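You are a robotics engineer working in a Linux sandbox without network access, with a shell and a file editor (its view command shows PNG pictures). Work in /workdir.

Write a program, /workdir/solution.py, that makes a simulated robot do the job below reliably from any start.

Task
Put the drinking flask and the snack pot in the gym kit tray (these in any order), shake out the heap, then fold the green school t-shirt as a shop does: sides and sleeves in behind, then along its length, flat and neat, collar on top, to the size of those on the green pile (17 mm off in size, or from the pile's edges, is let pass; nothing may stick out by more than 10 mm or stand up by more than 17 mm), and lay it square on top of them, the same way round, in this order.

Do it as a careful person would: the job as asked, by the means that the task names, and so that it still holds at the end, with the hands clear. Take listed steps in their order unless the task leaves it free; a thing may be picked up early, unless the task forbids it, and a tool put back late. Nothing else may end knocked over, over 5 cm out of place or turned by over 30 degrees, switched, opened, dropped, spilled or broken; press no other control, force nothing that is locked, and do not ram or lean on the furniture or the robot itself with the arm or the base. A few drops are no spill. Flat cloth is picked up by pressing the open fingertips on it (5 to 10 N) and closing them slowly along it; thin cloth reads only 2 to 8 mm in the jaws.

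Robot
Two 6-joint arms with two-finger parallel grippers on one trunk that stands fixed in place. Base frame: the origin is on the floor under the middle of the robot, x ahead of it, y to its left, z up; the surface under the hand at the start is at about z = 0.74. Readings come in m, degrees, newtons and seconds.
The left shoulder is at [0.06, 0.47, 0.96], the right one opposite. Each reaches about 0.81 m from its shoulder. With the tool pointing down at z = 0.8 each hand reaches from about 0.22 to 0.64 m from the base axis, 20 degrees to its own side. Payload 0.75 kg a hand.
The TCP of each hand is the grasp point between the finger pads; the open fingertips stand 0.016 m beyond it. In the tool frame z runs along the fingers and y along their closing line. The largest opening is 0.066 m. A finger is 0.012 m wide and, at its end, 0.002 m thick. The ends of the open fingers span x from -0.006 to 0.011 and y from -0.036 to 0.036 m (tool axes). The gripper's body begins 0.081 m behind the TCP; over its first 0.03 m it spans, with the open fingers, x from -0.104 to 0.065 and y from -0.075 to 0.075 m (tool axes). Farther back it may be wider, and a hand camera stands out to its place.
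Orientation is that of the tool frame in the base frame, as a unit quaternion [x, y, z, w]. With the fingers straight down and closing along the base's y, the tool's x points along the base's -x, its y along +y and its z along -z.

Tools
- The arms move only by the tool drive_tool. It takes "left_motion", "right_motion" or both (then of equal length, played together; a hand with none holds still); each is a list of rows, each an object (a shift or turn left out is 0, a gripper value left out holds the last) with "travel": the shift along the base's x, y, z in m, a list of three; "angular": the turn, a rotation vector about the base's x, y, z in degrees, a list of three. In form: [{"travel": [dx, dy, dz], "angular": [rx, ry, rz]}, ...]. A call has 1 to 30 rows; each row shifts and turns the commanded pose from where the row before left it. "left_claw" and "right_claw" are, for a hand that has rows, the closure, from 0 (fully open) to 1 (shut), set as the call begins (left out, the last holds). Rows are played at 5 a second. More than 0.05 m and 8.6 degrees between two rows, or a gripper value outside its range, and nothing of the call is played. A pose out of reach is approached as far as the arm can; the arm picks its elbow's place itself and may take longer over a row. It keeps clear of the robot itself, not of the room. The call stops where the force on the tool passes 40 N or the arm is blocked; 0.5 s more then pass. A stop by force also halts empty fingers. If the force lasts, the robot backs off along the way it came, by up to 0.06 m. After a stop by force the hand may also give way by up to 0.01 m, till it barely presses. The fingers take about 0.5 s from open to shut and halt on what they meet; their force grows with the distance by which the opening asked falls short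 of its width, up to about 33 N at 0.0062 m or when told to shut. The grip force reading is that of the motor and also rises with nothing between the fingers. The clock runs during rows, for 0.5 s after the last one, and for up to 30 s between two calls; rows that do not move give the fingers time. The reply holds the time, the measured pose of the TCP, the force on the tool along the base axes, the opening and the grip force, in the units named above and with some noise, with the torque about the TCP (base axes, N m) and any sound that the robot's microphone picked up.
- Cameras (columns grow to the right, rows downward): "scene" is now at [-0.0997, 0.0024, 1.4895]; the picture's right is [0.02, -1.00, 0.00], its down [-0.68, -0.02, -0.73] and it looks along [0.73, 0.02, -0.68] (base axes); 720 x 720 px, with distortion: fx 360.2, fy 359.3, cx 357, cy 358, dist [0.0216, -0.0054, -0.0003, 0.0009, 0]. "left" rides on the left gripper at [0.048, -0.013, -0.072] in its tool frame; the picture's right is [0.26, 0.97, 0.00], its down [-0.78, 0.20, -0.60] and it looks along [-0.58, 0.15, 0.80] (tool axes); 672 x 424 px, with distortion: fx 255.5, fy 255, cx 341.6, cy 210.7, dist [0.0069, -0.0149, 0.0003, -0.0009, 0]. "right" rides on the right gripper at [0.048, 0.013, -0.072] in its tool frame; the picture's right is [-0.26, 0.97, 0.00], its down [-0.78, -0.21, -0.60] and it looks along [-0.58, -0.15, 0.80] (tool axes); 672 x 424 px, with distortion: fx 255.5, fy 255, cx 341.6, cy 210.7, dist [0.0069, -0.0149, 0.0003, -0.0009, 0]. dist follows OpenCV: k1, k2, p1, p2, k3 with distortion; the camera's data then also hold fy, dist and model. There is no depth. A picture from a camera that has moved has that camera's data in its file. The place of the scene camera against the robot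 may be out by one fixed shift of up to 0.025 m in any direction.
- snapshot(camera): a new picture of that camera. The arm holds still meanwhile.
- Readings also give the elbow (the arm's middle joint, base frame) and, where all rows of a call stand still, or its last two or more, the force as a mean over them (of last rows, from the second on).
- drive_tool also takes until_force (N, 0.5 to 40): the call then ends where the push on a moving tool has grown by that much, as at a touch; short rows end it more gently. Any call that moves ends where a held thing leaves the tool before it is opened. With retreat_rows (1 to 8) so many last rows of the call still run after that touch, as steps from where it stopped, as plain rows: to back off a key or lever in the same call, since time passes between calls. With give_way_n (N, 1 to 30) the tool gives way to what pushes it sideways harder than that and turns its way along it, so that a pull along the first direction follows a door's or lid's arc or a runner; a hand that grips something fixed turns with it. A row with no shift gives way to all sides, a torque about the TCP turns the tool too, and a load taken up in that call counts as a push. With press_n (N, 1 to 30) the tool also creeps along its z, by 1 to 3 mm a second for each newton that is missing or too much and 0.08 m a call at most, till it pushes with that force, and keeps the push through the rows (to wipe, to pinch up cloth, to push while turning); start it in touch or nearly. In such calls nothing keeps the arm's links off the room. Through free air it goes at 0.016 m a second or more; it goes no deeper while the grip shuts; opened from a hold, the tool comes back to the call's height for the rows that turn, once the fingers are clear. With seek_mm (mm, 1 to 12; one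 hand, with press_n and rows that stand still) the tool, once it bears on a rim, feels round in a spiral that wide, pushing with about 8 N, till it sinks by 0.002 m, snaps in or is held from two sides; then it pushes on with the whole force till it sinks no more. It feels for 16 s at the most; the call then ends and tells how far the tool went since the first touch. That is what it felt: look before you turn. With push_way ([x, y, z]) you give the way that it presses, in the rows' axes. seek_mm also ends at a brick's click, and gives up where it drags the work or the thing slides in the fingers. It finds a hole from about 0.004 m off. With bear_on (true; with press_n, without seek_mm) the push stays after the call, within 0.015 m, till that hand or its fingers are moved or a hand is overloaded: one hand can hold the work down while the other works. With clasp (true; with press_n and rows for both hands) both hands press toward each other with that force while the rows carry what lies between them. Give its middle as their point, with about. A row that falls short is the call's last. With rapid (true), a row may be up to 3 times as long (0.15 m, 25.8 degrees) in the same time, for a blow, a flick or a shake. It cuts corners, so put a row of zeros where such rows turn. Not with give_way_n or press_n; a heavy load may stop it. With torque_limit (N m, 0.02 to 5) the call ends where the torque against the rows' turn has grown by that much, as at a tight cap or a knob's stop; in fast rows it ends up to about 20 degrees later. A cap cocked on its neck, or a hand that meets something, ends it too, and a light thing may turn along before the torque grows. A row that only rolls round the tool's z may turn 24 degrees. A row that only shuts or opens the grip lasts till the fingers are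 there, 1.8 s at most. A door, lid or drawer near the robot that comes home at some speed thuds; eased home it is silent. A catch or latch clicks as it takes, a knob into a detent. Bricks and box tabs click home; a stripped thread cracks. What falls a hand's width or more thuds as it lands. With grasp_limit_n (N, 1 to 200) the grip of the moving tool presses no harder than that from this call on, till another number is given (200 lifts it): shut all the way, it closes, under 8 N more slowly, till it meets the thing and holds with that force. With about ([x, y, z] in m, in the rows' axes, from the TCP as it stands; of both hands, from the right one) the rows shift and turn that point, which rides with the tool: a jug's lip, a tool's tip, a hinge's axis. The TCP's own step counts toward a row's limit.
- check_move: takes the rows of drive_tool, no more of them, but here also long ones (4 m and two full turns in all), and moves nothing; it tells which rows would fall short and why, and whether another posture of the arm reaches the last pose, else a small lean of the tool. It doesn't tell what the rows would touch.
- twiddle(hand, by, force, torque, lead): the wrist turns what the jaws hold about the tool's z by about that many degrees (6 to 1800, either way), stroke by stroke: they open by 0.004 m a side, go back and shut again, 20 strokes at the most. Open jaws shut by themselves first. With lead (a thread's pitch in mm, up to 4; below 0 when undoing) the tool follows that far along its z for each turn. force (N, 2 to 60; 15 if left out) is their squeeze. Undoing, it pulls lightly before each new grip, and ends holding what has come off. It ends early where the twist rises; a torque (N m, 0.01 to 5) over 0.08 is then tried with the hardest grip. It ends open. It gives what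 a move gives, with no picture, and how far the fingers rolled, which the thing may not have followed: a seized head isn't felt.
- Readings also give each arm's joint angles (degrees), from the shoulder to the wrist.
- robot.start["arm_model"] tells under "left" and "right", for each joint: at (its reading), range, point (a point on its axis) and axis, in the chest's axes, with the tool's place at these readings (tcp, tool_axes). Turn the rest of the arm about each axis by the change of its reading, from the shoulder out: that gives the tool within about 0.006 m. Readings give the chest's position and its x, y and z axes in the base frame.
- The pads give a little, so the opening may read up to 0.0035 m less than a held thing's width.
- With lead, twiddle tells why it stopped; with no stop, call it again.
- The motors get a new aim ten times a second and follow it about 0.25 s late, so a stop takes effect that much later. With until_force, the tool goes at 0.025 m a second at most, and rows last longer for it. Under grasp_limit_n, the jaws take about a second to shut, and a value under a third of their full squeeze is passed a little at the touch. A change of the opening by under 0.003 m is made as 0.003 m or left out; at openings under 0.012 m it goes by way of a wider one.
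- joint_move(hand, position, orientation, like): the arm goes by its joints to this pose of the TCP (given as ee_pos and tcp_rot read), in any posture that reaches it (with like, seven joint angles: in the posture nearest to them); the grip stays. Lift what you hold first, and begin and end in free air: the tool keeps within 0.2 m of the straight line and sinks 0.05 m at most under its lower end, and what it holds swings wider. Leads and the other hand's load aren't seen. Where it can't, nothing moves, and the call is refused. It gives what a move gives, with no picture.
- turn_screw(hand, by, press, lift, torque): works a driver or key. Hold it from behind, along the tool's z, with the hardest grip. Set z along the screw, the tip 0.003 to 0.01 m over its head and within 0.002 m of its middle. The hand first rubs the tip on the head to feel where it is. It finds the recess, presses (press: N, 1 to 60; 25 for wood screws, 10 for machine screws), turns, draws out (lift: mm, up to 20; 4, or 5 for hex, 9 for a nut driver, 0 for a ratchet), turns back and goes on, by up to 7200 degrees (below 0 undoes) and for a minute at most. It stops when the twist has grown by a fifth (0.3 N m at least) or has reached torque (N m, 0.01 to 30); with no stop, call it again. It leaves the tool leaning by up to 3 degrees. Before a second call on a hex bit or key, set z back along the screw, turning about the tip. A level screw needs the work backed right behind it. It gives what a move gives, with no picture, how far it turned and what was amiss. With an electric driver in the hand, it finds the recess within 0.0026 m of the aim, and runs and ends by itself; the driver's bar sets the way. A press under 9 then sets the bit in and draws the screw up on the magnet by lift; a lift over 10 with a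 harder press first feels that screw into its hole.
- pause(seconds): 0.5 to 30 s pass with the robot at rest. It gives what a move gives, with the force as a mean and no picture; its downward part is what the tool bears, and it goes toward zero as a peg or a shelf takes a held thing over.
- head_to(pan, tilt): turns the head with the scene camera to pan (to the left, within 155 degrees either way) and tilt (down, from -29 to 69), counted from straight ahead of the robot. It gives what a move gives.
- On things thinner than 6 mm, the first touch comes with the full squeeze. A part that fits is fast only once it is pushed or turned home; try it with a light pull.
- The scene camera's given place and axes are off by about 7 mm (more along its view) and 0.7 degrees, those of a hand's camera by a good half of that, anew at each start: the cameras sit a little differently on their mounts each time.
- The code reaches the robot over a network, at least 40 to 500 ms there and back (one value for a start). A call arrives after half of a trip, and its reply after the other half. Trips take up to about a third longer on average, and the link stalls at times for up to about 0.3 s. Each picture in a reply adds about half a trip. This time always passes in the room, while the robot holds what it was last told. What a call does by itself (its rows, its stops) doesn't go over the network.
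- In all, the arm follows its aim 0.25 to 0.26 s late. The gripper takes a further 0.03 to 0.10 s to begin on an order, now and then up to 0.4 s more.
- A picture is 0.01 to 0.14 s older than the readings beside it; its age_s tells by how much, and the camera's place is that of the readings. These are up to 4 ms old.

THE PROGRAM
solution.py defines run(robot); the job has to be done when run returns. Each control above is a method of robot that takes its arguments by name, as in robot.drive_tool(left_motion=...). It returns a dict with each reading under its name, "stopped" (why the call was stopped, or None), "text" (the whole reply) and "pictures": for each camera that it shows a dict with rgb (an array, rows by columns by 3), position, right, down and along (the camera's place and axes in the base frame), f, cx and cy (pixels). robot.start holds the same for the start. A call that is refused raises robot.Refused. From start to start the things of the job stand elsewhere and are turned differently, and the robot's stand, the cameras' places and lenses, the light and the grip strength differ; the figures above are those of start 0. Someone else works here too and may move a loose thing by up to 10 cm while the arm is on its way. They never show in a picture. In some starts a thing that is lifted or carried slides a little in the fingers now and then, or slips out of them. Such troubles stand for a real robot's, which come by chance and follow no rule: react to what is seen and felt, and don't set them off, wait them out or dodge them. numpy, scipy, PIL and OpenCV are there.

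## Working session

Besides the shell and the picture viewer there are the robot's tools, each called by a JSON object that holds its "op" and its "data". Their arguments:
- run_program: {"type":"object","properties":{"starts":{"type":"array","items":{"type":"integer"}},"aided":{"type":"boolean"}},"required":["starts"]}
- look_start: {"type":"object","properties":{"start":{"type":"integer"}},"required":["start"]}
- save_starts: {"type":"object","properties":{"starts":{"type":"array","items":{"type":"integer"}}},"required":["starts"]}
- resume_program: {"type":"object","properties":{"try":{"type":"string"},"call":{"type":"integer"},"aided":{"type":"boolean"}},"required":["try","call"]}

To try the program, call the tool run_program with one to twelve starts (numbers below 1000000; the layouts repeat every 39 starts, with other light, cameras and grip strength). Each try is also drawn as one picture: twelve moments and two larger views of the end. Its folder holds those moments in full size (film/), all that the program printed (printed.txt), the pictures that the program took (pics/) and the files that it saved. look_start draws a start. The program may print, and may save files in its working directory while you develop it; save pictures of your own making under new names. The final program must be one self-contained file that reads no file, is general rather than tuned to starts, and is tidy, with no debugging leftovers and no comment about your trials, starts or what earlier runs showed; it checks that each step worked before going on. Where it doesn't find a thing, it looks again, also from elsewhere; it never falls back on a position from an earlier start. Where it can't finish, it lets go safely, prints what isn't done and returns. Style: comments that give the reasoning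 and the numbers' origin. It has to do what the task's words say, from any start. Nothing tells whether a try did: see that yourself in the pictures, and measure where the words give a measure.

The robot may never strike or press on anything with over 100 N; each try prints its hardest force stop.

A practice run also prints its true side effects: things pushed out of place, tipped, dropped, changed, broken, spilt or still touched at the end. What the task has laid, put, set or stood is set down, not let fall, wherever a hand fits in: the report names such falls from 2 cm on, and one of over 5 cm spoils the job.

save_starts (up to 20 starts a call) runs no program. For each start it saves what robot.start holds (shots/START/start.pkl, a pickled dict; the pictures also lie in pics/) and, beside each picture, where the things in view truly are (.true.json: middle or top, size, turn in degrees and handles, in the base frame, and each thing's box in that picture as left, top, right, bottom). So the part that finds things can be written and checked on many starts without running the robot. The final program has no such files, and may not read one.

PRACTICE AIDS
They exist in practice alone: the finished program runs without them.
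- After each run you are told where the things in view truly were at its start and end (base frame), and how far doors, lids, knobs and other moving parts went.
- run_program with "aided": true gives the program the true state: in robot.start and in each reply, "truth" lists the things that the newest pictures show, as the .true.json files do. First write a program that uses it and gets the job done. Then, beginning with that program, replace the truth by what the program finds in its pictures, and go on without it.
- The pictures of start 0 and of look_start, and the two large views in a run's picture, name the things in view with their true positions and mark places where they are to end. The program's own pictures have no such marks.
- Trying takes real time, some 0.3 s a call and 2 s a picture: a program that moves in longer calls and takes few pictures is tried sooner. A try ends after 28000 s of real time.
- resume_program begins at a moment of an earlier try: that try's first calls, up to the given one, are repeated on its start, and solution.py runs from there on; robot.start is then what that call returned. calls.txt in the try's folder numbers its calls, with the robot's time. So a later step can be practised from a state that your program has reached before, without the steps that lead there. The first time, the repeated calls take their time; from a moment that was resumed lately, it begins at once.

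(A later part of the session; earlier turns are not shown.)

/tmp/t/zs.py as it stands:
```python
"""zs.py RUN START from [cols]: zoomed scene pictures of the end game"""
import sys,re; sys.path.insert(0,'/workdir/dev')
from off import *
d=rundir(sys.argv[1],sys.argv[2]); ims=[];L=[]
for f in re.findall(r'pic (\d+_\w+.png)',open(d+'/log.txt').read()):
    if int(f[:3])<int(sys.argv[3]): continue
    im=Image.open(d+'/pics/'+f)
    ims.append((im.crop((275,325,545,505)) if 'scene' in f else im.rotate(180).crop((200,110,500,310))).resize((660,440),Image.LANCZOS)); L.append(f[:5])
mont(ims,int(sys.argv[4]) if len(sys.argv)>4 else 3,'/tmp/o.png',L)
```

```bash
cd /workdir; cut -c1-270 runs/038_start46/log.txt; grep -E "VARIANT|LAID|take_packet|shut|grip|PACKET" runs/039_start46/log.txt | cut -c1-270; python3 /tmp/t/zs.py 039 46 0 4; cp /tmp/o.png /tmp/o2.png; python3 /tmp/t/zs.py 038 46 0 4
```

```text
VARIANT [0] Sun Dec 27 00:08:38 2026
resume at 176.6 ['arm_model', 'chest axes', 'chest position', 'clock']
  pic 129_scene.png [[0.627, 0.03, 0.758], [0.615, -0.049, 0.756], [0.299, 0.048, 0.753], [0.299, -0.043, 0.758]] [0.21, 0.007, 0.742] open 0.54 top 0.764
STRIP [  0.622   0.    178.852] 0.407 [0.184 0.192 0.194 0.19  0.188 0.188 0.186]
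[  27|179.4] press_on     L [0.614 0.082 0.767] e=[ 0  2 -3] l=26 F=[ 2 -2  3] w=50.0 R [ 0.608 -0.082  0.774] e=[-2  0  4] l=24 F=[2 1 3] w=50.0
[  39|180.7] press_on     L [0.613 0.083 0.747] e=[-1  3 -5] l=26 F=[-12   7   6] w=50.0 R [ 0.609 -0.082  0.751] e=[-4 -1  6] l=25 F=[4 2 5] w=50.0
[  61|182.2] press        L [0.615 0.081 0.746] e=[ 1  1 -5] l=26 F=[-13   8  10] w=50.0 R [ 0.61  -0.081  0.75 ] e=[-3  0  6] l=25 F=[-11  -7  11] w=50.0
[  89|184.0] grip         L [0.612 0.075 0.746] e=[-2 -5  5] l=26 F=[-13   8   9] w=3.1 R [ 0.609 -0.077  0.75 ] e=[-4  4  6] l=25 F=[-14  -9   8] w=5.4
[ 110|185.3] fold_length  L [0.658 0.081 0.765] e=[ -5   3 -10] l=37 F=[ 3 -2  1] w=2.7 R [ 0.653 -0.081  0.765] e=[ -6  -2 -10] l=36 F=[5 4 1] w=5.1
  pic 135_scene.png [[0.691, 0.046, 0.778], [0.667, -0.059, 0.774], [0.354, 0.056, 0.753], [0.352, -0.035, 0.758]] [0.263, 0.016, 0.742] open 0.54 top 0.787
ASIDE 0.009 half 0.078
[ 178|190.2] fold_length  L [0.291 0.097 0.766] e=[1 2 6] l=33 F=[0 0 3] w=2.7 R [ 0.287 -0.065  0.765] e=[ 0 -4  5] l=34 F=[2 0 4] w=4.8
[ 191|191.4] grip         L [0.29  0.098 0.762] e=[0 3 4] l=33 F=[-1  2  5] w=15.6 R [ 0.285 -0.065  0.762] e=[-2 -3  3] l=34 F=[0 0 4] w=15.6
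[ 208|195.2] wipe_off     L [0.328 0.399 0.961] e=[-2 -1  1] l=2 F=[-8  1 -3] w=15.6 R [ 0.324 -0.421  0.96 ] e=[-6 -1  0] l=1 F=[-6 -1 -2] w=15.6
  pic 140_scene.png [[0.254, 0.069, 0.75], [0.252, -0.055, 0.746], [0.343, 0.056, 0.752], [0.341, -0.036, 0.754]] [0.255, 0.015, 0.742] open 0.28 top 0.785
  locate pile [ 0.371 -0.285 -0.059] q=0.62 err [-7. 11.]
[ 219|198.8] push_pile    R [ 0.371 -0.412  0.758] e=[ 0 -3  3] l=26 F=[2 1 4] w=66.0
[ 225|201.4] press        R [ 0.37  -0.411  0.75 ] e=[ 0 -3 -5] l=26 F=[-2 -2 10] w=65.3
GROUND [ 0.37  -0.411  0.75 ] 0.02
[ 231|204.6] push_pile    R [ 0.371 -0.339  0.761] e=[ 0 -8  1] l=26 F=[-5 -4  7] w=66.0
PUSHED [ 0.    -0.008  0.001]
[ 235|207.6] push_pile    R [ 0.33  -0.519  0.952] e=[ 0  1 -8] l=2 F=[ 2 -1 -6] w=66.0
  pic 146_scene.png [[0.254, 0.069, 0.75], [0.252, -0.055, 0.746], [0.343, 0.056, 0.752], [0.341, -0.036, 0.754]] [0.255, 0.015, 0.742] open 0.28 top 0.785
  locate pile [ 0.367 -0.232  2.135] q=0.64 err [-5.  9.]
NEAR shirt [0.363, 0.011, 0.752] [[0.253, -0.085, 0.756], [0.454, -0.087, 0.749], [0.461, 0.102, 0.751], [0.258, 0.102, 0.758]] 0.785
NEAR pile [([0.372, -0.241, 0.777], -87.0), ([0.384, -0.24, 0.756], -90.0)]
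  pic 147_scene.png [[0.254, 0.069, 0.75], [0.252, -0.055, 0.746], [0.343, 0.056, 0.752], [0.341, -0.036, 0.754]] [0.255, 0.015, 0.742] open 0.28 top 0.785
PACKET [ 0.237  0.017 -1.048] 0.22 [0.2   0.204 0.204 0.204 0.204 0.204 0.196]
[ 244|210.8] take_packet  L [0.318 0.205 0.89 ] e=[-2  5  0] l=11 F=[-6  6  0] w=15.6 R [ 0.317 -0.206  0.887] e=[-3 -6 -3] l=12 F=[-5 -4  0] w=66.0
[ 246|213.8] press_on     L [0.295 0.104 0.783] e=[1 3 5] l=11 F=[ 1 -2  4] w=47.6 R [ 0.292 -0.075  0.781] e=[ 1 -6  3] l=12 F=[1 1 5] w=47.9
[ 252|215.0] press_on     L [0.294 0.101 0.755] e=[0 4 4] l=11 F=[-1  2  4] w=47.6 R [ 0.288 -0.072  0.751] e=[ -2 -11  -3] l=12 F=[-4 -6  5] w=47.9
[ 266|216.6] press        L [0.294 0.101 0.745] e=[ 0  3 -6] l=12 F=[0 1 5] w=47.6 R [ 0.289 -0.071  0.745] e=[-1 -9 -8] l=12 F=[-5 -9 14] w=49.0
  pic 152_right.png
[ 283|218.0] take_packet  L [0.293 0.095 0.745] e=[-1  3  3] l=17 F=[0 2 9] w=34.7 R [ 0.292 -0.065  0.746] e=[ 2 -9  5] l=17 F=[-1 -6 21] w=36.4
  pic 154_right.png
[ 297|219.4] take_packet  L [0.293 0.086 0.745] e=[0 0 2] l=22 F=[ 3 -2  3] w=22.8 R [ 0.293 -0.059  0.746] e=[ 2 -8  3] l=23 F=[ 0 -6 17] w=21.8
  pic 157_right.png
[ 316|220.8] take_packet  L [0.292 0.083 0.747] e=[-1  3  2] l=22 F=[-4  5  5] w=8.5 R [ 0.292 -0.051  0.749] e=[ 2 -6  3] l=23 F=[-4 -4  7] w=8.2
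  pic 159_right.png
[ 331|221.6] take_packet  L [0.292 0.083 0.747] e=[-1  4  1] l=22 F=[-4  7  3] w=8.2 R [ 0.293 -0.05   0.749] e=[ 2 -7  1] l=23 F=[-5 -8  7] w=8.2
[ 344|222.8] grip         L [0.292 0.082 0.748] e=[-1  4  2] l=22 F=[-2  2  4] w=8.2 R [ 0.293 -0.05   0.749] e=[ 2 -7  2] l=23 F=[-2 -6  8] w=8.2
  pic 162_scene.png [[0.255, 0.068, 0.746], [0.255, -0.053, 0.749], [0.342, 0.056, 0.752], [0.339, -0.034, 0.755]] [0.256, 0.019, 0.742] open 0.26 top 0.787
  pic 163_right.png
[ 407|226.6] lay_on_pile  L [0.358 0.081 0.986] e=[ -6  -2 -11] l=50 F=[ 0 -3 -6] w=7.1 R [ 0.354 -0.056  0.982] e=[ -7  -2 -15] l=49 F=[ 1  3 -6] w=7.1
  pic 165_left.png
  pic 166_scene.png [[0.357, 0.047, 1.005], [0.352, -0.035, 1.006], [0.365, 0.055, 0.926], [0.365, -0.018, 0.909]] [0.301, 0.011, 0.973] open 0.1 top 1.02
  locate pile [ 0.367 -0.232  2.096] q=0.63 err [-5.  9.]
END pile [ 0.367 -0.232  2.135] half 0.069
[ 464|232.6] lay_on_pile  L [ 0.404 -0.159  0.845] e=[-6  3 -8] l=53 F=[-5  9  3] w=7.1 R [ 0.411 -0.302  0.853] e=[-4 -3 -1] l=55 F=[-7  0  2] w=6.8
[ 482|234.1] lay_on_pile  L [ 0.425 -0.161  0.815] e=[-5  3 -7] l=52 F=[-9 15  3] w=7.1 R [ 0.429 -0.301  0.816] e=[-5 -4  2] l=55 F=[-6 -1  4] w=6.8
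  pic 169_scene.png [[0.455, -0.167, 0.82], [0.458, -0.29, 0.819], [0.357, -0.195, 0.799], [0.344, -0.268, 0.792]] [0.435, -0.232, 0.832] open 0.24 top 0.842
[ 496|235.4] grip         L [ 0.428 -0.161  0.815] e=[-2  3 -6] l=53 F=[-4  7  4] w=28.2 R [ 0.429 -0.301  0.814] e=[-4 -4  1] l=55 F=[-8 -1  4] w=27.9
[ 509|237.1] lay_on_pile  L [ 0.404 -0.113  0.885] e=[  2   3 -21] l=51 F=[  8 -13  -4] w=28.2 R [ 0.432 -0.355  0.887] e=[ -4  -1 -10] l=55 F=[ 1  1 -6] w=27.9
[ 512|240.5] lay_on_pile  L [0.38  0.06  0.861] e=[ 0  0 -9] l=35 F=[ 7 -7 -5] w=66.0 R [ 0.332 -0.523  0.957] e=[ 2 -3 -3] l=1 F=[ 8 -2  0] w=66.0
  pic 173_scene.png [[0.456, -0.17, 0.792], [0.459, -0.292, 0.795], [0.356, -0.194, 0.799], [0.344, -0.268, 0.793]] [0.442, -0.233, 0.815] open 0.26 top 0.831
  pic 174_left.png
LAID shirt [0.352, -0.23, 0.803] [[0.259, -0.138, 0.797], [0.278, -0.326, 0.806], [0.457, -0.323, 0.799], [0.448, -0.138, 0.799]] 0.831
LAID pile [([0.372, -0.241, 0.777], -87.0), ([0.384, -0.24, 0.756], -90.0)]
[ 518|243.9] park         L [0.33  0.398 0.957] e=[ 0 -2 -3] l=1 F=[ 4 -1 -2] w=66.0
[ 522|247.9] push_pile    R [ 0.359 -0.115  0.746] e=[-4 -6 -9] l=25 F=[3 6 0] w=66.0
[ 525|250.5] press        R [ 0.36  -0.114  0.737] e=[ -3  -5 -18] l=24 F=[-6 -8 10] w=65.6
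GROUND [ 0.36  -0.114  0.737] 0.013
[ 547|253.9] push_pile    R [ 0.359 -0.192  0.744] e=[-7 -5 -9] l=25 F=[ 8 11 -4] w=66.0
PUSHED [-0.007 -0.005 -0.009]
[ 559|257.5] push_pile    R [ 0.327 -0.524  0.953] e=[-3 -4 -7] l=2 F=[ 1 -1 -6] w=66.0
  pic 181_scene.png [[0.459, -0.225, 0.791], [0.464, -0.345, 0.795], [0.359, -0.25, 0.799], [0.349, -0.325, 0.793]] [0.446, -0.287, 0.815] open 0.26 top 0.831
END shirt [0.356, -0.287, 0.803] [[0.261, -0.197, 0.794], [0.284, -0.384, 0.806], [0.46, -0.383, 0.789], [0.453, -0.193, 0.799]] 0.831
END pile [([0.376, -0.297, 0.777], -86.0), ([0.389, -0.294, 0.756], -89.0)]
VARIANT [1] Sun Dec 27 00:19:33 2026
[  50|184.6] grip         L [0.614 0.076 0.746] e=[ 0 -4  5] l=27 F=[-15   8   8] w=2.4 R [ 0.61  -0.076  0.75 ] e=[-4  5  6] l=26 F=[-3 -1  7] w=4.1
[ 118|192.2] grip         L [0.292 0.1   0.762] e=[0 3 3] l=33 F=[-2  3  4] w=16.3 R [ 0.287 -0.063  0.762] e=[-2 -3  3] l=34 F=[-1 -1  4] w=15.6
PACKET [ 0.238  0.023 -1.864] 0.22 [0.204 0.207 0.208 0.21  0.211 0.211 0.209]
[ 162|211.5] take_packet  L [0.318 0.206 0.889] e=[-2  6 -1] l=11 F=[-6  6  1] w=16.3 R [ 0.317 -0.205  0.887] e=[-3 -5 -3] l=12 F=[-5 -5  1] w=65.6
[ 192|218.6] take_packet  L [0.295 0.101 0.745] e=[-1  1  3] l=15 F=[ 2 -1  9] w=38.8 R [ 0.293 -0.062  0.746] e=[ 3 -8  5] l=15 F=[-1 -4 18] w=39.8
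[ 204|220.1] take_packet  L [0.294 0.098 0.745] e=[-1 -1  3] l=21 F=[-1 -2  2] w=23.1 R [ 0.295 -0.063  0.746] e=[ 6 -9  4] l=23 F=[ 1 -8 18] w=23.8
[ 218|221.5] take_packet  L [0.294 0.097 0.747] e=[-2 -3  2] l=21 F=[ 5 -7  1] w=9.2 R [ 0.292 -0.056  0.747] e=[ 2 -3  2] l=23 F=[-1 -1  6] w=8.8
[ 232|222.9] take_packet  L [0.293 0.098 0.749] e=[-2 -2  2] l=21 F=[ 6 -9 -1] w=6.5 R [ 0.291 -0.056  0.748] e=[ 2 -2  1] l=23 F=[0 0 5] w=8.8
[ 242|224.1] grip         L [0.293 0.097 0.749] e=[-2 -2  3] l=21 F=[ 5 -8  0] w=6.5 R [ 0.291 -0.056  0.748] e=[ 2 -2  2] l=23 F=[2 2 4] w=8.8
[ 373|236.9] grip         L [ 0.427 -0.145  0.813] e=[-2  3 -5] l=51 F=[-4  8  4] w=27.9 R [ 0.429 -0.312  0.814] e=[-3 -2  1] l=55 F=[-6  0  4] w=27.9
LAID shirt [0.35, -0.231, 0.804] [[0.256, -0.144, 0.797], [0.277, -0.332, 0.81], [0.466, -0.308, 0.795], [0.436, -0.126, 0.79]] 0.833
LAID pile [([0.371, -0.239, 0.777], -87.0), ([0.383, -0.239, 0.756], -90.0)]
```

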